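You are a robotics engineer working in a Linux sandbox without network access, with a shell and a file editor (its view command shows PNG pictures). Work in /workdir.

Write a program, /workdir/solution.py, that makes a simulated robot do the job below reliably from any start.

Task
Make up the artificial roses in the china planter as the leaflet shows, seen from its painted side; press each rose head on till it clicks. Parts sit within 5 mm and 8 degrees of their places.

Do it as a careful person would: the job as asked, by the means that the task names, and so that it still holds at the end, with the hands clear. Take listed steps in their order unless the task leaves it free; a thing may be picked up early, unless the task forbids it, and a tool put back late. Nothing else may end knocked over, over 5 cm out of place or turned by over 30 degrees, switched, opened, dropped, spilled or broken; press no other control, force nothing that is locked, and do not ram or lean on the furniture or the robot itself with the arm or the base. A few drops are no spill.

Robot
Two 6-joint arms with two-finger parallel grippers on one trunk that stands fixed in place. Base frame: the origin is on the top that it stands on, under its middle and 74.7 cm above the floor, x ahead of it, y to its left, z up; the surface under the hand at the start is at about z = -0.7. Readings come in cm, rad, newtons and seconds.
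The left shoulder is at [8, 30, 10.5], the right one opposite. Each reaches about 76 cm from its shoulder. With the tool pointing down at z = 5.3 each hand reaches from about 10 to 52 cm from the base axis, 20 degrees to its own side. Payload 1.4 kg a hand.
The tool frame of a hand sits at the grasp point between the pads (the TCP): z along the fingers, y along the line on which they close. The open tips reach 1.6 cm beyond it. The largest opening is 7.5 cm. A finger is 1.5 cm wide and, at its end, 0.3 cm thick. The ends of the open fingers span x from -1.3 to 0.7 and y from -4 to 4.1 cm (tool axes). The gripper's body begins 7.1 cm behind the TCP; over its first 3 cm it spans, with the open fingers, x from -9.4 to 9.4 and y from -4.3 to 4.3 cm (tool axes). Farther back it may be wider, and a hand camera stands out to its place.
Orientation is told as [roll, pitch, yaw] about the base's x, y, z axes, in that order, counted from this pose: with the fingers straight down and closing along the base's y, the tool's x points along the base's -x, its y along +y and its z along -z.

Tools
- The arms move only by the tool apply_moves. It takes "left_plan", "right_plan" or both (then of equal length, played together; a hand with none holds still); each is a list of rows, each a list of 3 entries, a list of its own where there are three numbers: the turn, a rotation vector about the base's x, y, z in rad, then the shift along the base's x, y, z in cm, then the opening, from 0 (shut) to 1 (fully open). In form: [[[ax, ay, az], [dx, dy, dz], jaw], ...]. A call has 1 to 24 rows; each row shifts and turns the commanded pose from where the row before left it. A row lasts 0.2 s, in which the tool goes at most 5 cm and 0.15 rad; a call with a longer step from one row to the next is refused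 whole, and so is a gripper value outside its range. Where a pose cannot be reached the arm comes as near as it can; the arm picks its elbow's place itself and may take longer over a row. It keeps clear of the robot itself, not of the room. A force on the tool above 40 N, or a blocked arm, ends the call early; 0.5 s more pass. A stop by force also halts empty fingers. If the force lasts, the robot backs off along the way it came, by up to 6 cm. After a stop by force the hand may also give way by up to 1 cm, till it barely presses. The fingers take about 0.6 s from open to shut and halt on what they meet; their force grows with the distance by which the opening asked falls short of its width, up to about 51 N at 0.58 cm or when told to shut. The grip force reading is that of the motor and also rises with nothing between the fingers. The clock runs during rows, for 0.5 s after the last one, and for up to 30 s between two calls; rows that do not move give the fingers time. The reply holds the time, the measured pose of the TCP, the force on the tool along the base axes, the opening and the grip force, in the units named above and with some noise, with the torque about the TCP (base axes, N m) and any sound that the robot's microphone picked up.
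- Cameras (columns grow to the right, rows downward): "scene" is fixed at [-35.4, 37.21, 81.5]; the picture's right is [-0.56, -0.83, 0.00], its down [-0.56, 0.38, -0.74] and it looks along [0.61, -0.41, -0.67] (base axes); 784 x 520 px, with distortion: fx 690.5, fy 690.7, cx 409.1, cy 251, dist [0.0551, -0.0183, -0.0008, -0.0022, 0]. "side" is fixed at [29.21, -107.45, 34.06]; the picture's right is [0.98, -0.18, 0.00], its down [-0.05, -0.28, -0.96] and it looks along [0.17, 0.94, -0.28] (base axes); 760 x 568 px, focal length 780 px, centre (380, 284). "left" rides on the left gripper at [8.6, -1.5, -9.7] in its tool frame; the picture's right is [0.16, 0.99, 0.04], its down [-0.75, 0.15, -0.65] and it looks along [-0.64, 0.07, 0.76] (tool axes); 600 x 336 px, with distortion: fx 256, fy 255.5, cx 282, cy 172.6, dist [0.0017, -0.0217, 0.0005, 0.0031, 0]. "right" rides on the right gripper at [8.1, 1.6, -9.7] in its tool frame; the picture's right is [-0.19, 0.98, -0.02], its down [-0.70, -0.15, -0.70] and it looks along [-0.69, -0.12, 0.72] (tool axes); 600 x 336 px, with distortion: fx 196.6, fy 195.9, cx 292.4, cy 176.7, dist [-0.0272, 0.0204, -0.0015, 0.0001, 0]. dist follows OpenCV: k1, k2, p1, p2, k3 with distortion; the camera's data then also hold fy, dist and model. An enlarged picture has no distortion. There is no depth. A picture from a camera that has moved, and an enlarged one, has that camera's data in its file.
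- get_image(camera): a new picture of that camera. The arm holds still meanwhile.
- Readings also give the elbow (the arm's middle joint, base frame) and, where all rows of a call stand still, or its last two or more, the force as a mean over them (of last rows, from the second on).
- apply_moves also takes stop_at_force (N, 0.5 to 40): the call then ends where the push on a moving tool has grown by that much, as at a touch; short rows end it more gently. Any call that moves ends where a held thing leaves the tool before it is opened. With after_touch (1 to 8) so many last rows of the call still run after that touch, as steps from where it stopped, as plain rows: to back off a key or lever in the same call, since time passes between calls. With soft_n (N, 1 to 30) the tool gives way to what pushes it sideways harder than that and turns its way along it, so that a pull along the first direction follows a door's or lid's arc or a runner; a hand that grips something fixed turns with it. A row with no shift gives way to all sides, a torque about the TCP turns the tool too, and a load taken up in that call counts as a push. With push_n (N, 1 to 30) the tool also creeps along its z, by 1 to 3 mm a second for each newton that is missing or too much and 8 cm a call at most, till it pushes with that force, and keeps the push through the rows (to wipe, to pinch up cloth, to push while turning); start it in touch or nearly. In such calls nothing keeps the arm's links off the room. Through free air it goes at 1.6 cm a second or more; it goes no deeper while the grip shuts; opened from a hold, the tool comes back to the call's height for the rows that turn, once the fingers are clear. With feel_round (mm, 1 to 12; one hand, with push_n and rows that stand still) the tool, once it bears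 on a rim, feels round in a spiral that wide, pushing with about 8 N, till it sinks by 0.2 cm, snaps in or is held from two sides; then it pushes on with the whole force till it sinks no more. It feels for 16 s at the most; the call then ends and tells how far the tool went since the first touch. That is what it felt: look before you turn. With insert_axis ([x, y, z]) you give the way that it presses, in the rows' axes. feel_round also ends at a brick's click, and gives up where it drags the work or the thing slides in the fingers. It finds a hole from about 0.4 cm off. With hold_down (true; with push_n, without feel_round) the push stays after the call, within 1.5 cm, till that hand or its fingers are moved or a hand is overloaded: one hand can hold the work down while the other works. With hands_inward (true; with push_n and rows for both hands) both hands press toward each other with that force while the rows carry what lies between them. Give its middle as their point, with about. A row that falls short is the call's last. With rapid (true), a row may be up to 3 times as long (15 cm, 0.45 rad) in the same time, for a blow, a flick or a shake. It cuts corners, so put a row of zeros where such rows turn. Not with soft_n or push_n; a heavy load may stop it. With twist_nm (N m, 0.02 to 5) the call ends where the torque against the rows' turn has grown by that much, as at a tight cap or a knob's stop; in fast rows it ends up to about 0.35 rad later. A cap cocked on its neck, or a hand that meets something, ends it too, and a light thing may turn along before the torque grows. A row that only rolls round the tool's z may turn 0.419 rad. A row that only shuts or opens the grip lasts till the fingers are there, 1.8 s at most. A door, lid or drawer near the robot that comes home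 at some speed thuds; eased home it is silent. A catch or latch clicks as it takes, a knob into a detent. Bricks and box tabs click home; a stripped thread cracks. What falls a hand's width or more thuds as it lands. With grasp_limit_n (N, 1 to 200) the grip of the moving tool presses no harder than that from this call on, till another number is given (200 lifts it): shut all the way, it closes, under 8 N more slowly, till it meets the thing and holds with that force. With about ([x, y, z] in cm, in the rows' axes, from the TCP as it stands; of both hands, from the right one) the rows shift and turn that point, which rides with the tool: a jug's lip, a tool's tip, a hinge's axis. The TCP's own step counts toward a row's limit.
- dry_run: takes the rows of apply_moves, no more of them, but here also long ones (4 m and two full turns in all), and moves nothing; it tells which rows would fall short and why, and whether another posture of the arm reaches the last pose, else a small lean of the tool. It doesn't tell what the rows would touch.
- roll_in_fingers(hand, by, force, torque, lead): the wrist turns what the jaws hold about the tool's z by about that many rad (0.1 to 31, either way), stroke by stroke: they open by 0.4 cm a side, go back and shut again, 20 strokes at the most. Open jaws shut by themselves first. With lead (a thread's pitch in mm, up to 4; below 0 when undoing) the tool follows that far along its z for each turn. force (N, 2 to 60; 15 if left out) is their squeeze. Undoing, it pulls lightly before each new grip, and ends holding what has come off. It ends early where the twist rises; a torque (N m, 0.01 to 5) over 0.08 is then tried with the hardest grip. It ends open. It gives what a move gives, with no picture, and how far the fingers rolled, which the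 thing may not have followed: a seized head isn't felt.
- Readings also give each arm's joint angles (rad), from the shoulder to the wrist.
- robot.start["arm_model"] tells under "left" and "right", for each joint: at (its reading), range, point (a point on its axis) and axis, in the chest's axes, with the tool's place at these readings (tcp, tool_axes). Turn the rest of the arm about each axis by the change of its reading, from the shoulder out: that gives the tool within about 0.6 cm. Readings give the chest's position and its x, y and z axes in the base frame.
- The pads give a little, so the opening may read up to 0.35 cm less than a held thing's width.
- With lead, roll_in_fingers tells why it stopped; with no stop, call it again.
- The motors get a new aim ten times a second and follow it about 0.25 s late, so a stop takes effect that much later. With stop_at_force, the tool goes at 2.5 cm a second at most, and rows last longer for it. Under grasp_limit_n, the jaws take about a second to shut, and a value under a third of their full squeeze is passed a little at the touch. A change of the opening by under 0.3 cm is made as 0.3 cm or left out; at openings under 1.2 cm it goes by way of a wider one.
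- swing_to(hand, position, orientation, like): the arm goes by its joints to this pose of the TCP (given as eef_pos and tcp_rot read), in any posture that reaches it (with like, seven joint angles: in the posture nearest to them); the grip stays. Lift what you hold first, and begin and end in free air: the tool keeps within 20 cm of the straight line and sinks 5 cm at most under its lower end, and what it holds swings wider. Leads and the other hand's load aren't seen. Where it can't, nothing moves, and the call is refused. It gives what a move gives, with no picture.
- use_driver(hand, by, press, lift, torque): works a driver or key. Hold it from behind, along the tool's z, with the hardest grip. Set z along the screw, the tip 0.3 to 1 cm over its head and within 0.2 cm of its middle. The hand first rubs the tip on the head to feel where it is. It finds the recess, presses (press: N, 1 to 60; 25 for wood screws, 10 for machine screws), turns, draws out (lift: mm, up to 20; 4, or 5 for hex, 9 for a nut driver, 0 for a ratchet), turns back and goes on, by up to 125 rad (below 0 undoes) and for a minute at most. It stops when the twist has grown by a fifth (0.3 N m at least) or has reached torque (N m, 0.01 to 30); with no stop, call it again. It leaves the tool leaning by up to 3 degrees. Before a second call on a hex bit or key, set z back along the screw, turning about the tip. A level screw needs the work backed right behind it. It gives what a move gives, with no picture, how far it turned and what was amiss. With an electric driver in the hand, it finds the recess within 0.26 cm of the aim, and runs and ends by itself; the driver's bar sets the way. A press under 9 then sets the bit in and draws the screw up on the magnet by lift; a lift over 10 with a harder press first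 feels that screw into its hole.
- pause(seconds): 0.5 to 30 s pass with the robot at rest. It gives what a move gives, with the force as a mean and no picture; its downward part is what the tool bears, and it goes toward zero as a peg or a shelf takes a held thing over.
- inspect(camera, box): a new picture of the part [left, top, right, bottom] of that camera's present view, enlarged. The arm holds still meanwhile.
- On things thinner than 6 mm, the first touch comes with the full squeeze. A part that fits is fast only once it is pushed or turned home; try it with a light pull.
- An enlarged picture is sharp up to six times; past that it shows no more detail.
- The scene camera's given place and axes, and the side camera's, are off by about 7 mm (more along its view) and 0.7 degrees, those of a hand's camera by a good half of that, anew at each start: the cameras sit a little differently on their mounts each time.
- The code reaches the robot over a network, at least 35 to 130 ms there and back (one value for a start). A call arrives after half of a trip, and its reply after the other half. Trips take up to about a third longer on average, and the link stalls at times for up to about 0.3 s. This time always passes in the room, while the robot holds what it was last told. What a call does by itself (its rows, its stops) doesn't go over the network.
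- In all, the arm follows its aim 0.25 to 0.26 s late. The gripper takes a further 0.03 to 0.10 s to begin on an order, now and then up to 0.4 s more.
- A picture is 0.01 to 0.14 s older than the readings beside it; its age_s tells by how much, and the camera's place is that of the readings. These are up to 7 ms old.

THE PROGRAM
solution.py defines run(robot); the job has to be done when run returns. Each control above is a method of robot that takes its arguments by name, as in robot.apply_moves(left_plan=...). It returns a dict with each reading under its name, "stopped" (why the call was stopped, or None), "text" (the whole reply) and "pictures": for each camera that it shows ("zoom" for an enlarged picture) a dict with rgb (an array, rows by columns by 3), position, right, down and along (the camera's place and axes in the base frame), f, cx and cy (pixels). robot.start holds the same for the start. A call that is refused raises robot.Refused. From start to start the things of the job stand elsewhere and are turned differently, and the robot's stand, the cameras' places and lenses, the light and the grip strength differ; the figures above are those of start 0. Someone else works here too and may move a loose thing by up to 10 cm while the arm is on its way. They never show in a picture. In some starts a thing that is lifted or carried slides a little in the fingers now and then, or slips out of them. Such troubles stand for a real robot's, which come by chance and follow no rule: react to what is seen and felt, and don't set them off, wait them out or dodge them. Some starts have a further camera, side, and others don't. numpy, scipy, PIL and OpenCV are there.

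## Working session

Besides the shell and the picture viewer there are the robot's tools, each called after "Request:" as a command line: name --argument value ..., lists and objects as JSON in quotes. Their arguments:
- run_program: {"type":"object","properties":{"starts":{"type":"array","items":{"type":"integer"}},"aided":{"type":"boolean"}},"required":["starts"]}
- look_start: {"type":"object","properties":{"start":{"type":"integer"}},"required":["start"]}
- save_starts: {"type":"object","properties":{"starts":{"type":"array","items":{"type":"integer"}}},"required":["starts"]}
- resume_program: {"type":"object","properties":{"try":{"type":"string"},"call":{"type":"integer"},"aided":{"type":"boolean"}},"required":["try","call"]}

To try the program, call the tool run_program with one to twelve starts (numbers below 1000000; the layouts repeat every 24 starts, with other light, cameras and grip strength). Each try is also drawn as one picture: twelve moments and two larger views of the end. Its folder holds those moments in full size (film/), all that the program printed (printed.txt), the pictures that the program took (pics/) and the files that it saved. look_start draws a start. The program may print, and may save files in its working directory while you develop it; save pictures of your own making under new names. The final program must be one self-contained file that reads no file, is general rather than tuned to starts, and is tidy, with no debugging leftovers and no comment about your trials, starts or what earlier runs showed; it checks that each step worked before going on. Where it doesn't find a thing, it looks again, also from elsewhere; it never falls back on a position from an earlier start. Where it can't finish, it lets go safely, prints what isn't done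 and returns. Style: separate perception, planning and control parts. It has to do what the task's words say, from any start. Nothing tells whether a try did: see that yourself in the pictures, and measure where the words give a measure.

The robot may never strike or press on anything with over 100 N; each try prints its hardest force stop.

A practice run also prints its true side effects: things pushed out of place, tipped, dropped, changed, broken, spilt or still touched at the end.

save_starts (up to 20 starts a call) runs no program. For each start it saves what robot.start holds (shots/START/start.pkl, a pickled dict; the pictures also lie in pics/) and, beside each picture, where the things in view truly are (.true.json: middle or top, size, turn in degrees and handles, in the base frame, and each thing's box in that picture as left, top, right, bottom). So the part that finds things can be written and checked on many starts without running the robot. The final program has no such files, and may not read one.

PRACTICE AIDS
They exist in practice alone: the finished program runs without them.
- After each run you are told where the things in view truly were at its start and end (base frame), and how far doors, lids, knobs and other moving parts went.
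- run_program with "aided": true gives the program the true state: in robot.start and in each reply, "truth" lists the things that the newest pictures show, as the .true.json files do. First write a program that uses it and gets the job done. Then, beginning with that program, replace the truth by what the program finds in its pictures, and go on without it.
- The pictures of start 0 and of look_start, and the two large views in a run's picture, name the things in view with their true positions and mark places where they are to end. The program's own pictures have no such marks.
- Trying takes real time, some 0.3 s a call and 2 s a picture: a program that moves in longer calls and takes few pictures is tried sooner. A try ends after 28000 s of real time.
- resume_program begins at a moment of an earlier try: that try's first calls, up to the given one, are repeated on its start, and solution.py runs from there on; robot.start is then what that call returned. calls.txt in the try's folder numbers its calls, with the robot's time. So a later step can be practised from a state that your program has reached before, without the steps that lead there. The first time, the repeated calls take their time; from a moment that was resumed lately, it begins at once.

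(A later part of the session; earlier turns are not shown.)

Request:
run_program --starts '[320,344,368,392,416,440,305,306,309,311,316,319]'

```text
start 320: the program ran to its end; ended at 1656 s after 1018 calls; force stops 0; side effects: none; picture: runs/079_start320/film.png
truly, at the start (base frame, cm): china planter middle [29.3, 5.0, 1.8], turned -118.0 degrees; stem block middle [23.8, 22.6, 2.0], turned 59.0 degrees; short flower stem middle [53.3, 29.7, 5.1], turned -121.0 degrees; medium flower stem middle [49.3, 23.1, 6.7], turned -121.0 degrees; leaf pair middle [36.6, 25.2, 0.0], turned 177.0 degrees; long flower stem middle [57.1, 36.5, 8.3], turned -121.0 degrees; leaf pair middle [69.6, 32.9, 0.0], turned 169.0 degrees; medium flower stem middle [55.4, 33.0, 6.7], turned -121.0 degrees; leaf pair middle [27.1, 48.2, 0.0], turned 177.0 degrees; short flower stem middle [51.3, 26.4, 5.1], turned -121.0 degrees; yellow rose head middle [18.7, -21.2, 1.7], turned 91.0 degrees; red rose head middle [44.6, 5.9, 0.7], turned -32.0 degrees; white rose head middle [35.2, -7.5, 0.7], turned 11.0 degrees; pink rose head middle [41.9, -24.5, 0.7], turned 113.0 degrees; blue rose head middle [-0.5, -10.9, 0.7], turned 116.0 degrees; rose planter leaflet middle [59.8, -2.0, 13.1], turned -123.0 degrees
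truly, at the end (base frame, cm): china planter middle [29.3, 5.0, 1.8], turned -118.0 degrees; stem block middle [29.2, 5.1, 2.9], turned -118.0 degrees; short flower stem middle [24.8, -3.1, 5.5], turned -147.0 degrees; medium flower stem middle [27.1, 1.0, 7.1], turned -40.0 degrees; leaf pair middle [27.1, 1.0, 9.8], turned -119.0 degrees; long flower stem middle [29.2, 5.0, 8.6], turned -148.0 degrees; leaf pair middle [29.2, 5.0, 12.9], turned -116.0 degrees; medium flower stem middle [31.4, 9.1, 7.1], turned 169.0 degrees; leaf pair middle [31.3, 9.1, 9.8], turned 63.0 degrees; short flower stem middle [33.6, 13.2, 5.5], turned -149.0 degrees; yellow rose head middle [33.6, 13.2, 11.7], turned 88.0 degrees; red rose head middle [31.4, 9.1, 14.8], turned -58.0 degrees; white rose head middle [40.9, -7.8, 1.3], turned 87.0 degrees; pink rose head middle [27.2, 0.9, 14.8], turned 130.0 degrees; blue rose head middle [24.8, -3.1, 11.7], turned 103.0 degrees
The roses are not made up: no hand can get at the white rose
Not done: the white rose is not in its place

start 344: the program ran to its end; ended at 1597 s after 1019 calls; force stops 0; side effects: none; picture: runs/079_start344/film.png
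truly, at the start (base frame, cm): china planter middle [29.3, 5.0, 1.8], turned -118.0 degrees; stem block middle [23.8, 22.6, 2.0], turned 59.0 degrees; short flower stem middle [53.3, 29.7, 5.1], turned -121.0 degrees; medium flower stem middle [49.3, 23.1, 6.7], turned -121.0 degrees; leaf pair middle [36.6, 25.2, 0.0], turned 177.0 degrees; long flower stem middle [57.1, 36.5, 8.3], turned -121.0 degrees; leaf pair middle [69.6, 32.9, 0.0], turned 169.0 degrees; medium flower stem middle [55.4, 33.0, 6.7], turned -121.0 degrees; leaf pair middle [27.1, 48.2, 0.0], turned 177.0 degrees; short flower stem middle [51.3, 26.4, 5.1], turned -121.0 degrees; yellow rose head middle [18.7, -21.2, 1.7], turned 91.0 degrees; red rose head middle [44.6, 5.9, 0.7], turned -32.0 degrees; white rose head middle [35.2, -7.5, 0.7], turned 11.0 degrees; pink rose head middle [41.9, -24.5, 0.7], turned 113.0 degrees; blue rose head middle [-0.5, -10.9, 0.7], turned 116.0 degrees; rose planter leaflet middle [59.8, -2.0, 13.1], turned -123.0 degrees
truly, at the end (base frame, cm): china planter middle [29.3, 5.0, 1.8], turned -118.0 degrees; stem block middle [29.2, 5.1, 2.9], turned -118.0 degrees; short flower stem middle [24.9, -3.1, 5.5], turned -150.0 degrees; medium flower stem middle [31.5, 9.2, 7.1], turned -163.0 degrees; leaf pair middle [27.0, 1.1, 9.8], turned -118.0 degrees; long flower stem middle [29.2, 5.1, 8.6], turned -165.0 degrees; leaf pair middle [29.3, 5.1, 12.9], turned 61.0 degrees; medium flower stem middle [27.0, 1.1, 7.1], turned -143.0 degrees; leaf pair middle [31.4, 9.2, 9.8], turned 64.0 degrees; short flower stem middle [33.6, 13.2, 5.5], turned -149.0 degrees; yellow rose head middle [33.6, 13.2, 11.7], turned 109.0 degrees; red rose head middle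 [31.5, 9.2, 14.8], turned -58.0 degrees; white rose head middle [29.2, 5.2, 18.0], turned 23.0 degrees; pink rose head middle [27.0, 1.1, 14.8], turned 145.0 degrees; blue rose head middle [24.9, -3.1, 11.7], turned 103.0 degrees

start 368: the program ran to its end; ended at 1667 s after 1093 calls; force stops 0; side effects: none; picture: runs/079_start368/film.png
truly, at the start (base frame, cm): china planter middle [29.3, 5.0, 1.8], turned -118.0 degrees; stem block middle [23.8, 22.6, 2.0], turned 59.0 degrees; short flower stem middle [53.3, 29.7, 5.1], turned -121.0 degrees; medium flower stem middle [49.3, 23.1, 6.7], turned -121.0 degrees; leaf pair middle [36.6, 25.2, 0.0], turned 177.0 degrees; long flower stem middle [57.1, 36.5, 8.3], turned -121.0 degrees; leaf pair middle [69.6, 32.9, 0.0], turned 169.0 degrees; medium flower stem middle [55.4, 33.0, 6.7], turned -121.0 degrees; leaf pair middle [27.1, 48.2, 0.0], turned 177.0 degrees; short flower stem middle [51.3, 26.4, 5.1], turned -121.0 degrees; yellow rose head middle [18.7, -21.2, 1.7], turned 91.0 degrees; red rose head middle [44.6, 5.9, 0.7], turned -32.0 degrees; white rose head middle [35.2, -7.5, 0.7], turned 11.0 degrees; pink rose head middle [41.9, -24.5, 0.7], turned 113.0 degrees; blue rose head middle [-0.5, -10.9, 0.7], turned 116.0 degrees; rose planter leaflet middle [59.8, -2.0, 13.1], turned -123.0 degrees
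truly, at the end (base frame, cm): china planter middle [29.2, 5.0, 1.8], turned -118.0 degrees; stem block middle [29.3, 5.1, 2.9], turned 61.0 degrees; short flower stem middle [24.9, -3.1, 5.5], turned -148.0 degrees; medium flower stem middle [31.5, 9.1, 7.1], turned -13.0 degrees; leaf pair middle [27.0, 1.0, 9.8], turned -118.0 degrees; long flower stem middle [29.3, 5.0, 8.6], turned -149.0 degrees; leaf pair middle [29.3, 4.9, 12.9], turned 62.0 degrees; medium flower stem middle [27.0, 1.1, 7.1], turned -147.0 degrees; leaf pair middle [31.5, 9.1, 9.8], turned 62.0 degrees; short flower stem middle [33.7, 13.1, 5.5], turned -149.0 degrees; yellow rose head middle [33.7, 13.1, 11.7], turned 102.0 degrees; red rose head middle [31.5, 9.1, 14.8], turned -57.0 degrees; white rose head middle [29.2, 4.9, 18.0], turned 26.0 degrees; pink rose head middle [27.0, 1.1, 14.8], turned 130.0 degrees; blue rose head middle [24.9, -3.1, 11.7], turned 107.0 degrees

start 392: the program ran to its end; ended at 1431 s after 892 calls; force stops 0; side effects: none; picture: runs/079_start392/film.png
truly, at the start (base frame, cm): china planter middle [29.3, 5.0, 1.8], turned -118.0 degrees; stem block middle [23.8, 22.6, 2.0], turned 59.0 degrees; short flower stem middle [53.3, 29.7, 5.1], turned -121.0 degrees; medium flower stem middle [49.3, 23.1, 6.7], turned -121.0 degrees; leaf pair middle [36.6, 25.2, 0.0], turned 177.0 degrees; long flower stem middle [57.1, 36.5, 8.3], turned -121.0 degrees; leaf pair middle [69.6, 32.9, 0.0], turned 169.0 degrees; medium flower stem middle [55.4, 33.0, 6.7], turned -121.0 degrees; leaf pair middle [27.1, 48.2, 0.0], turned 177.0 degrees; short flower stem middle [51.3, 26.4, 5.1], turned -121.0 degrees; yellow rose head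 middle [18.7, -21.2, 1.7], turned 91.0 degrees; red rose head middle [44.6, 5.9, 0.7], turned -32.0 degrees; white rose head middle [35.2, -7.5, 0.7], turned 11.0 degrees; pink rose head middle [41.9, -24.5, 0.7], turned 113.0 degrees; blue rose head middle [-0.5, -10.9, 0.7], turned 116.0 degrees; rose planter leaflet middle [59.8, -2.0, 13.1], turned -123.0 degrees
truly, at the end (base frame, cm): china planter middle [29.3, 5.0, 1.8], turned -118.0 degrees; stem block middle [29.3, 5.0, 2.9], turned 62.0 degrees; short flower stem middle [24.9, -3.1, 5.5], turned -148.0 degrees; medium flower stem middle [31.5, 9.1, 7.1], turned -134.0 degrees; leaf pair middle [27.0, 0.9, 9.8], turned -119.0 degrees; long flower stem middle [29.3, 5.0, 8.6], turned -147.0 degrees; leaf pair middle [29.3, 4.9, 12.9], turned 63.0 degrees; medium flower stem middle [27.1, 1.0, 7.1], turned -177.0 degrees; leaf pair middle [31.5, 9.1, 9.8], turned 63.0 degrees; short flower stem middle [33.7, 13.1, 5.5], turned -148.0 degrees; yellow rose head middle [33.7, 13.1, 11.7], turned 88.0 degrees; red rose head middle [31.5, 9.1, 14.8], turned -62.0 degrees; white rose head middle [29.3, 4.9, 18.0], turned -31.0 degrees; pink rose head middle [27.1, 1.0, 14.8], turned 115.0 degrees; blue rose head middle [24.9, -3.1, 11.7], turned 105.0 degrees

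start 416: the program ran to its end; ended at 1546 s after 958 calls; force stops 0; side effects: none; picture: runs/079_start416/film.png
truly, at the start (base frame, cm): china planter middle [29.3, 5.0, 1.8], turned -118.0 degrees; stem block middle [23.8, 22.6, 2.0], turned 59.0 degrees; short flower stem middle [53.3, 29.7, 5.1], turned -121.0 degrees; medium flower stem middle [49.3, 23.1, 6.7], turned -121.0 degrees; leaf pair middle [36.6, 25.2, 0.0], turned 177.0 degrees; long flower stem middle [57.1, 36.5, 8.3], turned -121.0 degrees; leaf pair middle [69.6, 32.9, 0.0], turned 169.0 degrees; medium flower stem middle [55.4, 33.0, 6.7], turned -121.0 degrees; leaf pair middle [27.1, 48.2, 0.0], turned 177.0 degrees; short flower stem middle [51.3, 26.4, 5.1], turned -121.0 degrees; yellow rose head middle [18.7, -21.2, 1.7], turned 91.0 degrees; red rose head middle [44.6, 5.9, 0.7], turned -32.0 degrees; white rose head middle [35.2, -7.5, 0.7], turned 11.0 degrees; pink rose head middle [41.9, -24.5, 0.7], turned 113.0 degrees; blue rose head middle [-0.5, -10.9, 0.7], turned 116.0 degrees; rose planter leaflet middle [59.8, -2.0, 13.1], turned -123.0 degrees
truly, at the end (base frame, cm): china planter middle [29.2, 5.0, 1.8], turned -118.0 degrees; stem block middle [29.2, 5.1, 2.9], turned 62.0 degrees; short flower stem middle [24.8, -3.0, 5.5], turned -149.0 degrees; medium flower stem middle [31.4, 9.2, 7.1], turned -135.0 degrees; leaf pair middle [27.0, 1.0, 9.8], turned -118.0 degrees; long flower stem middle [29.1, 5.1, 8.6], turned -4.0 degrees; leaf pair middle [29.1, 5.2, 12.9], turned 59.0 degrees; medium flower stem middle [27.0, 1.0, 7.1], turned -147.0 degrees; leaf pair middle [31.4, 9.2, 9.8], turned 60.0 degrees; short flower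 stem middle [33.6, 13.2, 5.5], turned -149.0 degrees; yellow rose head middle [33.6, 13.2, 11.7], turned 78.0 degrees; red rose head middle [31.4, 9.2, 14.8], turned -59.0 degrees; white rose head middle [29.1, 5.2, 18.0], turned -33.0 degrees; pink rose head middle [27.0, 1.0, 14.8], turned 131.0 degrees; blue rose head middle [24.8, -3.0, 11.7], turned 97.0 degrees

start 440: the program ran to its end; ended at 1520 s after 948 calls; force stops 0; side effects: none; picture: runs/079_start440/film.png
truly, at the start (base frame, cm): china planter middle [29.3, 5.0, 1.8], turned -118.0 degrees; stem block middle [23.8, 22.6, 2.0], turned 59.0 degrees; short flower stem middle [53.3, 29.7, 5.1], turned -121.0 degrees; medium flower stem middle [49.3, 23.1, 6.7], turned -121.0 degrees; leaf pair middle [36.6, 25.2, 0.0], turned 177.0 degrees; long flower stem middle [57.1, 36.5, 8.3], turned -121.0 degrees; leaf pair middle [69.6, 32.9, 0.0], turned 169.0 degrees; medium flower stem middle [55.4, 33.0, 6.7], turned -121.0 degrees; leaf pair middle [27.1, 48.2, 0.0], turned 177.0 degrees; short flower stem middle [51.3, 26.4, 5.1], turned -121.0 degrees; yellow rose head middle [18.7, -21.2, 1.7], turned 91.0 degrees; red rose head middle [44.6, 5.9, 0.7], turned -32.0 degrees; white rose head middle [35.2, -7.5, 0.7], turned 11.0 degrees; pink rose head middle [41.9, -24.5, 0.7], turned 113.0 degrees; blue rose head middle [-0.5, -10.9, 0.7], turned 116.0 degrees; rose planter leaflet middle [59.8, -2.0, 13.1], turned -123.0 degrees
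truly, at the end (base frame, cm): china planter middle [29.3, 5.0, 1.8], turned -118.0 degrees; stem block middle [29.3, 5.0, 2.9], turned 62.0 degrees; short flower stem middle [24.8, -3.2, 5.5], turned -149.0 degrees; medium flower stem middle [31.5, 8.9, 7.1], turned -134.0 degrees; leaf pair middle [27.1, 0.9, 9.8], turned -119.0 degrees; long flower stem middle [29.3, 5.0, 8.6], turned -148.0 degrees; leaf pair middle [29.3, 4.9, 12.9], turned 62.0 degrees; medium flower stem middle [27.1, 0.9, 7.1], turned -147.0 degrees; leaf pair middle [31.5, 8.9, 9.8], turned 62.0 degrees; short flower stem middle [33.6, 13.1, 5.5], turned -134.0 degrees; yellow rose head middle [33.6, 13.1, 11.7], turned -178.0 degrees; red rose head middle [31.6, 8.9, 14.8], turned -61.0 degrees; white rose head middle [29.3, 5.0, 18.0], turned -31.0 degrees; pink rose head middle [27.1, 0.9, 14.8], turned 134.0 degrees; blue rose head middle [24.8, -3.1, 11.7], turned 90.0 degrees

start 305: the program ran to its end; ended at 1387 s after 938 calls; force stops 0; side effects: none; picture: runs/079_start305/film.png
truly, at the start (base frame, cm): china planter middle [45.3, -18.5, 2.8], turned -99.0 degrees; stem block middle [23.4, -16.0, 3.1], turned 115.0 degrees; short flower stem middle [45.6, 16.0, 6.7], turned -96.0 degrees; medium flower stem middle [44.2, 2.5, 8.5], turned -96.0 degrees; leaf pair middle [60.7, 11.2, 0.7], turned 3.0 degrees; long flower stem middle [45.8, 20.5, 10.4], turned -96.0 degrees; leaf pair middle [39.7, 29.3, 0.7], turned 111.0 degrees; medium flower stem middle [45.1, 11.5, 8.5], turned -96.0 degrees; leaf pair middle [29.6, 3.7, 1.8], turned -89.0 degrees; short flower stem middle [44.6, 7.0, 6.7], turned -96.0 degrees; blue rose head middle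 [13.3, -51.4, 1.6], turned 108.0 degrees; pink rose head middle [33.3, -45.2, 2.7], turned 116.0 degrees; white rose head middle [19.0, -35.9, 1.6], turned -111.0 degrees; yellow rose head middle [29.4, -33.2, 1.6], turned 29.0 degrees; red rose head middle [33.6, -60.1, 2.7], turned -65.0 degrees; rose planter leaflet middle [62.7, -20.7, 13.3], turned -95.0 degrees
truly, at the end (base frame, cm): china planter middle [45.3, -18.5, 2.8], turned -99.0 degrees; stem block middle [45.4, -18.4, 4.1], turned 81.0 degrees; short flower stem middle [47.0, -7.8, 7.1], turned -131.0 degrees; medium flower stem middle [44.6, -23.8, 9.0], turned -104.0 degrees; leaf pair middle [45.4, -18.5, 15.8], turned -99.0 degrees; long flower stem middle [45.3, -18.5, 10.8], turned -133.0 degrees; leaf pair middle [44.6, -23.8, 12.1], turned -101.0 degrees; medium flower stem middle [46.2, -13.2, 9.0], turned -138.0 degrees; leaf pair middle [46.2, -13.1, 12.1], turned -100.0 degrees; short flower stem middle [43.8, -29.0, 7.1], turned -101.0 degrees; blue rose head middle [47.0, -7.8, 14.3], turned -87.0 degrees; pink rose head middle [46.2, -13.2, 17.9], turned -163.0 degrees; white rose head middle [45.3, -18.5, 21.6], turned 5.0 degrees; yellow rose head middle [44.6, -23.8, 17.9], turned 91.0 degrees; red rose head middle [43.8, -29.0, 14.3], turned 15.0 degrees

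start 306: the program ran to its end; ended at 1345 s after 859 calls; force stops 0; side effects: none; picture: runs/079_start306/film.png
truly, at the start (base frame, cm): china planter middle [38.9, 1.3, 2.3], turned 97.0 degrees; stem block middle [14.9, -5.1, 2.5], turned 90.0 degrees; short flower stem middle [39.4, 34.3, 6.1], turned -85.0 degrees; medium flower stem middle [40.6, 21.0, 7.9], turned -85.0 degrees; leaf pair middle [45.6, 30.5, 0.2], turned 172.0 degrees; long flower stem middle [38.8, 38.8, 9.7], turned -85.0 degrees; leaf pair middle [21.9, 38.1, 0.2], turned -167.0 degrees; medium flower stem middle [39.8, 29.9, 7.9], turned -85.0 degrees; leaf pair middle [17.2, 19.9, 0.2], turned 49.0 degrees; short flower stem middle [40.2, 25.4, 6.1], turned -85.0 degrees; yellow rose head middle [52.0, -13.2, 1.1], turned -85.0 degrees; white rose head middle [27.8, 3.8, 1.1], turned -17.0 degrees; blue rose head middle [52.0, -46.2, 1.1], turned -144.0 degrees; red rose head middle [27.3, -9.9, 1.1], turned -64.0 degrees; pink rose head middle [16.8, -45.5, 1.1], turned 11.0 degrees; rose planter leaflet middle [64.8, 1.7, 11.8], turned -88.0 degrees
truly, at the end (base frame, cm): china planter middle [38.9, 1.3, 2.3], turned 97.0 degrees; stem block middle [38.8, 1.3, 3.6], turned 97.0 degrees; short flower stem middle [37.6, 11.9, 6.5], turned -114.0 degrees; medium flower stem middle [39.4, -4.1, 8.4], turned -111.0 degrees; leaf pair middle [38.8, 1.4, 15.1], turned 96.0 degrees; long flower stem middle [38.7, 1.3, 10.2], turned -128.0 degrees; leaf pair middle [38.1, 6.5, 11.5], turned 97.0 degrees; medium flower stem middle [38.1, 6.5, 8.4], turned -157.0 degrees; leaf pair middle [39.4, -4.1, 11.5], turned -83.0 degrees; short flower stem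 middle [40.1, -9.3, 6.5], turned -81.0 degrees; yellow rose head middle [40.1, -9.3, 13.6], turned -60.0 degrees; white rose head middle [39.4, -4.1, 17.2], turned 31.0 degrees; blue rose head middle [38.8, 1.3, 20.9], turned -54.0 degrees; red rose head middle [38.1, 6.5, 17.2], turned -73.0 degrees; pink rose head middle [37.6, 11.9, 13.6], turned 151.0 degrees

start 309: the program ran to its end; ended at 1364 s after 882 calls; force stops 0; side effects: none; picture: runs/079_start309/film.png
truly, at the start (base frame, cm): china planter middle [37.1, -8.6, 2.5], turned -99.0 degrees; stem block middle [20.7, -16.9, 2.7], turned -100.0 degrees; short flower stem middle [47.7, 26.5, 6.2], turned -97.0 degrees; medium flower stem middle [46.2, 13.5, 8.0], turned -97.0 degrees; leaf pair middle [46.0, 39.7, 0.4], turned -106.0 degrees; long flower stem middle [47.9, 30.9, 9.8], turned -97.0 degrees; leaf pair middle [58.2, 21.7, 0.4], turned 69.0 degrees; medium flower stem middle [47.2, 22.0, 8.0], turned -97.0 degrees; leaf pair middle [17.6, 23.6, 0.4], turned -5.0 degrees; short flower stem middle [46.7, 17.8, 6.2], turned -97.0 degrees; blue rose head middle [21.3, -36.5, 1.3], turned 91.0 degrees; pink rose head middle [38.5, -55.2, 1.3], turned -3.0 degrees; red rose head middle [13.1, -48.8, 1.3], turned -105.0 degrees; white rose head middle [44.9, -28.6, 1.2], turned -13.0 degrees; yellow rose head middle [47.6, -17.9, 1.3], turned 51.0 degrees; rose planter leaflet middle [64.2, -13.8, 12.3], turned -92.0 degrees
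truly, at the end (base frame, cm): china planter middle [37.1, -8.6, 2.5], turned -99.0 degrees; stem block middle [37.1, -8.5, 3.7], turned -99.0 degrees; short flower stem middle [38.7, 1.7, 6.7], turned -128.0 degrees; medium flower stem middle [37.8, -3.3, 8.4], turned 172.0 degrees; leaf pair middle [37.8, -3.3, 11.5], turned -99.0 degrees; long flower stem middle [37.0, -8.5, 10.2], turned -144.0 degrees; leaf pair middle [37.0, -8.4, 15.0], turned -99.0 degrees; medium flower stem middle [36.3, -13.7, 8.4], turned -114.0 degrees; leaf pair middle [36.3, -13.7, 11.5], turned -97.0 degrees; short flower stem middle [35.5, -18.8, 6.7], turned -114.0 degrees; blue rose head middle [38.7, 1.7, 13.6], turned -128.0 degrees; pink rose head middle [37.8, -3.3, 17.1], turned 75.0 degrees; red rose head middle [37.0, -8.5, 20.7], turned 40.0 degrees; white rose head middle [36.3, -13.7, 17.1], turned 17.0 degrees; yellow rose head middle [35.5, -18.8, 13.6], turned 30.0 degrees

start 311: the program ran to its end; ended at 1727 s after 1107 calls; force stops 0; side effects: none; picture: runs/079_start311/film.png
truly, at the start (base frame, cm): china planter middle [34.9, 5.3, 2.1], turned -98.0 degrees; stem block middle [15.1, 13.8, 2.3], turned 89.0 degrees; short flower stem middle [40.2, 39.3, 5.5], turned -87.0 degrees; medium flower stem middle [40.9, 27.5, 7.1], turned -87.0 degrees; leaf pair middle [25.3, 45.1, 0.3], turned 35.0 degrees; long flower stem middle [39.7, 43.2, 8.7], turned -87.0 degrees; leaf pair middle [23.7, 28.1, 0.3], turned -175.0 degrees; medium flower stem middle [40.4, 35.4, 7.1], turned -87.0 degrees; leaf pair middle [45.2, -1.1, 0.2], turned -168.0 degrees; short flower stem middle [40.7, 31.4, 5.5], turned -87.0 degrees; blue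 rose head middle [26.6, -32.0, 1.0], turned 179.0 degrees; pink rose head middle [25.9, 6.3, 1.0], turned 74.0 degrees; red rose head middle [42.3, -24.9, 1.9], turned 42.0 degrees; white rose head middle [23.0, -12.5, 1.0], turned -62.0 degrees; yellow rose head middle [39.5, -41.2, 1.0], turned -97.0 degrees; rose planter leaflet middle [63.4, 17.3, 12.7], turned -84.0 degrees
truly, at the end (base frame, cm): china planter middle [34.9, 5.3, 2.1], turned -98.0 degrees; stem block middle [34.8, 5.4, 3.2], turned 82.0 degrees; short flower stem middle [33.6, -3.9, 5.8], turned 172.0 degrees; medium flower stem middle [35.5, 10.0, 7.4], turned -117.0 degrees; leaf pair middle [34.2, 0.7, 10.2], turned -97.0 degrees; long flower stem middle [34.8, 5.4, 9.0], turned -143.0 degrees; leaf pair middle [34.9, 5.4, 13.4], turned 83.0 degrees; medium flower stem middle [34.2, 0.7, 7.4], turned 136.0 degrees; leaf pair middle [35.5, 10.0, 10.2], turned -98.0 degrees; short flower stem middle [36.2, 14.6, 5.8], turned -128.0 degrees; blue rose head middle [36.2, 14.6, 12.1], turned -70.0 degrees; pink rose head middle [35.5, 10.0, 15.3], turned 137.0 degrees; red rose head middle [34.8, 5.4, 18.5], turned 81.0 degrees; white rose head middle [34.2, 0.7, 15.3], turned -53.0 degrees; yellow rose head middle [33.6, -3.9, 12.1], turned -13.0 degrees

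start 316: the program ran to its end; ended at 1755 s after 1063 calls; force stops 0; side effects: none; picture: runs/079_start316/film.png
truly, at the start (base frame, cm): china planter middle [30.8, 10.6, 2.0], turned -79.0 degrees; stem block middle [21.6, 4.6, 2.2], turned 95.0 degrees; short flower stem middle [31.7, 30.6, 5.5], turned -78.0 degrees; medium flower stem middle [29.1, 42.5, 7.1], turned -78.0 degrees; leaf pair middle [-1.1, 8.7, 0.1], turned -66.0 degrees; long flower stem middle [28.0, 46.4, 8.7], turned -78.0 degrees; leaf pair middle [15.3, 53.8, 0.1], turned 152.0 degrees; medium flower stem middle [30.8, 34.6, 7.1], turned -78.0 degrees; leaf pair middle [21.0, 41.6, 0.1], turned 122.0 degrees; short flower stem middle [30.0, 38.5, 5.5], turned -78.0 degrees; yellow rose head middle [43.1, -2.5, 0.9], turned -171.0 degrees; blue rose head middle [20.9, -34.2, 0.9], turned 159.0 degrees; red rose head middle [40.1, 18.4, 0.9], turned 102.0 degrees; white rose head middle [18.2, -23.1, 0.9], turned -131.0 degrees; pink rose head middle [37.4, -16.2, 1.9], turned -169.0 degrees
truly, at the end (base frame, cm): china planter middle [30.8, 10.6, 2.0], turned -79.0 degrees; stem block middle [30.8, 10.5, 3.2], turned 101.0 degrees; short flower stem middle [29.1, 20.0, 5.9], turned -109.0 degrees; medium flower stem middle [29.8, 15.3, 7.5], turned -164.0 degrees; leaf pair middle [30.7, 10.6, 13.6], turned 99.0 degrees; long flower stem middle [30.7, 10.6, 9.1], turned -125.0 degrees; leaf pair middle [29.8, 15.3, 10.3], turned 100.0 degrees; medium flower stem middle [31.6, 5.8, 7.5], turned -155.0 degrees; leaf pair middle [31.7, 5.8, 10.3], turned -81.0 degrees; short flower stem middle [32.5, 1.1, 5.9], turned -169.0 degrees; yellow rose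 head middle [29.1, 20.0, 12.2], turned 126.0 degrees; blue rose head middle [29.8, 15.3, 15.5], turned 179.0 degrees; red rose head middle [30.7, 10.6, 18.8], turned -43.0 degrees; white rose head middle [31.6, 5.8, 15.5], turned -135.0 degrees; pink rose head middle [32.5, 1.1, 12.2], turned -118.0 degrees

start 319: the simulator could not run this start; take another
```

```bash
cd /workdir; for d in runs/079*; do echo "$d $(grep -c ' take ' $d/notes.txt) takes, rock $(grep -c '  rock' $d/notes.txt)"; grep -h "TROUBLE\|Trace\|late click\|thud" $d/notes.txt | cut -c1-100 | head -8; grep -A3 "take leaf.*\] \[ *\(69\|70\|71\|68\)\." $d/notes.txt | grep "confirm\|grip" | cut -d']' -f2- | tr -s ' ' | tr '\n' ' '; echo; done | grep .
```

```text
runs/079_start305 16 takes, rock 0
runs/079_start306 14 takes, rock 0
runs/079_start309 15 takes, rock 0
runs/079_start311 20 takes, rock 0
runs/079_start316 20 takes, rock 0
runs/079_start320 17 takes, rock 0
[588|77|296] TROUBLE the medium stem slipped out of the fingers
[1392|118|908] TROUBLE the white rose slipped out of the fingers
[1430|125|936] TROUBLE no hand can get at the white rose
[1451|134|946] TROUBLE no hand can get at the white rose
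[1463|139|952] TROUBLE no hand can get at the white rose
[1483|147|962] TROUBLE no hand can get at the white rose
[1497|152|968] TROUBLE no hand can get at the white rose
[1516|160|978] TROUBLE no hand can get at the white rose
 confirm [-0.17 0.12 0.12]  grip [0.56 0.08 0.75] 0.76 [ 0.8 -0.4 0.5] 28.0 
runs/079_start344 19 takes, rock 30
[1148|177|594] TROUBLE the fingers missed the leaf
[1523|190|826] TROUBLE the pink rose did not click
 confirm [0.14 0.04 0.62]  grip [0.2 0.15 0.18] 0.93 [-3.1 0.3 0.6] 4.6 
runs/079_start368 18 takes, rock 0
[1240|183|688] TROUBLE the leaf did not find the medium stem
 confirm [ 0.56 -0.22 0.65]  grip [ 0.25 -0.18 0.11] 0.94 [-1.8 -0.6 -0.7] 5.5 
runs/079_start392 17 takes, rock 0
[910|104|559] TROUBLE the left arm stopped short: stopped in row 3 (left hand): the held thing left 
[924|106|572] TROUBLE the leaf is not where it was
 confirm [-0.08 0.2 0.13]  confirm [0.12 0.18 0.61]  grip [ 0.21 -0. 0.25] 1.1 [-1.1 -0.1 1.2] 3.0 
runs/079_start416 17 takes, rock 4
 confirm [ 0.26 -0.08 0.69]  grip [ 0.07 -0.01 -0.07] 0.94 [-0.9 0.5 0.1] 5.3 
runs/079_start440 19 takes, rock 0
[1004|127|565] TROUBLE the fingers missed the leaf
[1036|131|589] TROUBLE the leaf has turned in the fingers
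 confirm [ 0.12 -0.07 0.21]  grip [0.2 0.09 0.08] 0.78 [-0.2 -0.1 1.9] 9.0 
```

```bash
cd /workdir && ls src dev && wc -l src/*.py && ls runs | tail -15 && cat runs/079_start320/printed.txt | tail -40
```

```text
dev:
L.py
aimdrift.py
ana4.py
ana4b.py
ask.py
b.sh
blk.py
build.py
calls.py
clean.py
close.py
det.py
ed.py
events.py
fake.py
fake2.py
feas.py
final.py
fit2.py
fit3.py
fiterr.py
fitkin.py
fitkin2.py
hook.py
leafgrip.py
leafyaw.py
lean.py
lean2.py
lean3.py
lean4.py
lib.py
lowjoint.py
match.py
mont.py
n.sh
off.py
perview.py
pics.py
ref.png
ref.py
refpose.npy
rosefit.py
rosejoint.py
rosepose.py
roseprof.py
rosetilt.py
show.py
stiff.py
sum.py
tab.py
tab2.py
thread.py
twisttest.py
world.py

src:
00_head.py
10_geom.py
12_body.py
15_kit.py
20_view.py
25_leaflet.py
30_colour.py
32_fit.py
34_survey.py
40_space.py
45_grasp.py
60_arm.py
65_station.py
70_inspect.py
75_skills.py
    30 src/00_head.py
   189 src/10_geom.py
    63 src/12_body.py
   177 src/15_kit.py
    76 src/20_view.py
   203 src/25_leaflet.py
    88 src/30_colour.py
   288 src/32_fit.py
   167 src/34_survey.py
   222 src/40_space.py
   435 src/45_grasp.py
   278 src/60_arm.py
   223 src/65_station.py
   289 src/70_inspect.py
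   458 src/75_skills.py
  3186 total
075_start296
076_start296
077_start200
078_start248
079_start305
079_start306
079_start309
079_start311
079_start316
079_start320
079_start344
079_start368
079_start392
079_start416
079_start440
The roses are not made up: no hand can get at the white rose
Not done: the white rose is not in its place
```

```bash
cd /workdir && ls runs/079_start320 && ls runs/079_start320/film | head -20 && tail -60 runs/079_start320/calls.txt | cut -c1-200
```

```text
calls.pkl
calls.txt
film
film.png
notes.txt
pics
printed.txt
snaps.pkl
solution.py
00_0s.png
01_39s.png
02_97s.png
03_171s.png
04_254s.png
05_401s.png
06_561s.png
07_854s.png
08_997s.png
09_1167s.png
10_1436s.png
11_1656s.png
959 1514.5 s apply_moves
960 1514.6 s inspect
961 1519.5 s apply_moves
962 1519.5 s inspect
963 1527.3 s swing_to
964 1528.1 s swing_to
965 1532.3 s apply_moves
966 1532.4 s inspect
967 1536.7 s apply_moves
968 1536.8 s inspect
969 1542.0 s swing_to
970 1542.8 s swing_to
971 1544.5 s apply_moves
972 1544.5 s inspect
973 1547.0 s apply_moves
974 1547.1 s inspect
975 1551.0 s apply_moves
976 1551.1 s inspect
977 1555.4 s apply_moves
978 1555.5 s inspect
979 1563.2 s swing_to
980 1564.0 s swing_to
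981 1565.9 s apply_moves
982 1565.9 s inspect
983 1569.2 s apply_moves
984 1569.3 s inspect
985 1574.6 s swing_to
986 1575.4 s swing_to
987 1576.8 s apply_moves
988 1576.9 s inspect
989 1580.6 s apply_moves
990 1580.6 s inspect
991 1584.8 s apply_moves
992 1584.9 s inspect
993 1590.2 s apply_moves
994 1590.3 s inspect
995 1597.9 s swing_to
996 1598.7 s swing_to
997 1602.5 s apply_moves
998 1602.6 s inspect
999 1606.1 s apply_moves
1000 1606.1 s inspect
1001 1611.2 s swing_to
1002 1612.0 s swing_to
1003 1613.7 s apply_moves
1004 1613.7 s inspect
1005 1617.2 s apply_moves
1006 1617.3 s inspect
1007 1623.1 s apply_moves
1008 1623.4 s inspect
1009 1628.8 s apply_moves
1010 1629.6 s apply_moves
1011 1629.7 s inspect
1012 1637.1 s swing_to
1013 1637.9 s swing_to
1014 1642.8 s apply_moves
1015 1642.9 s inspect
1016 1647.4 s apply_moves
1017 1647.5 s inspect
1018 1656.2 s apply_moves
```

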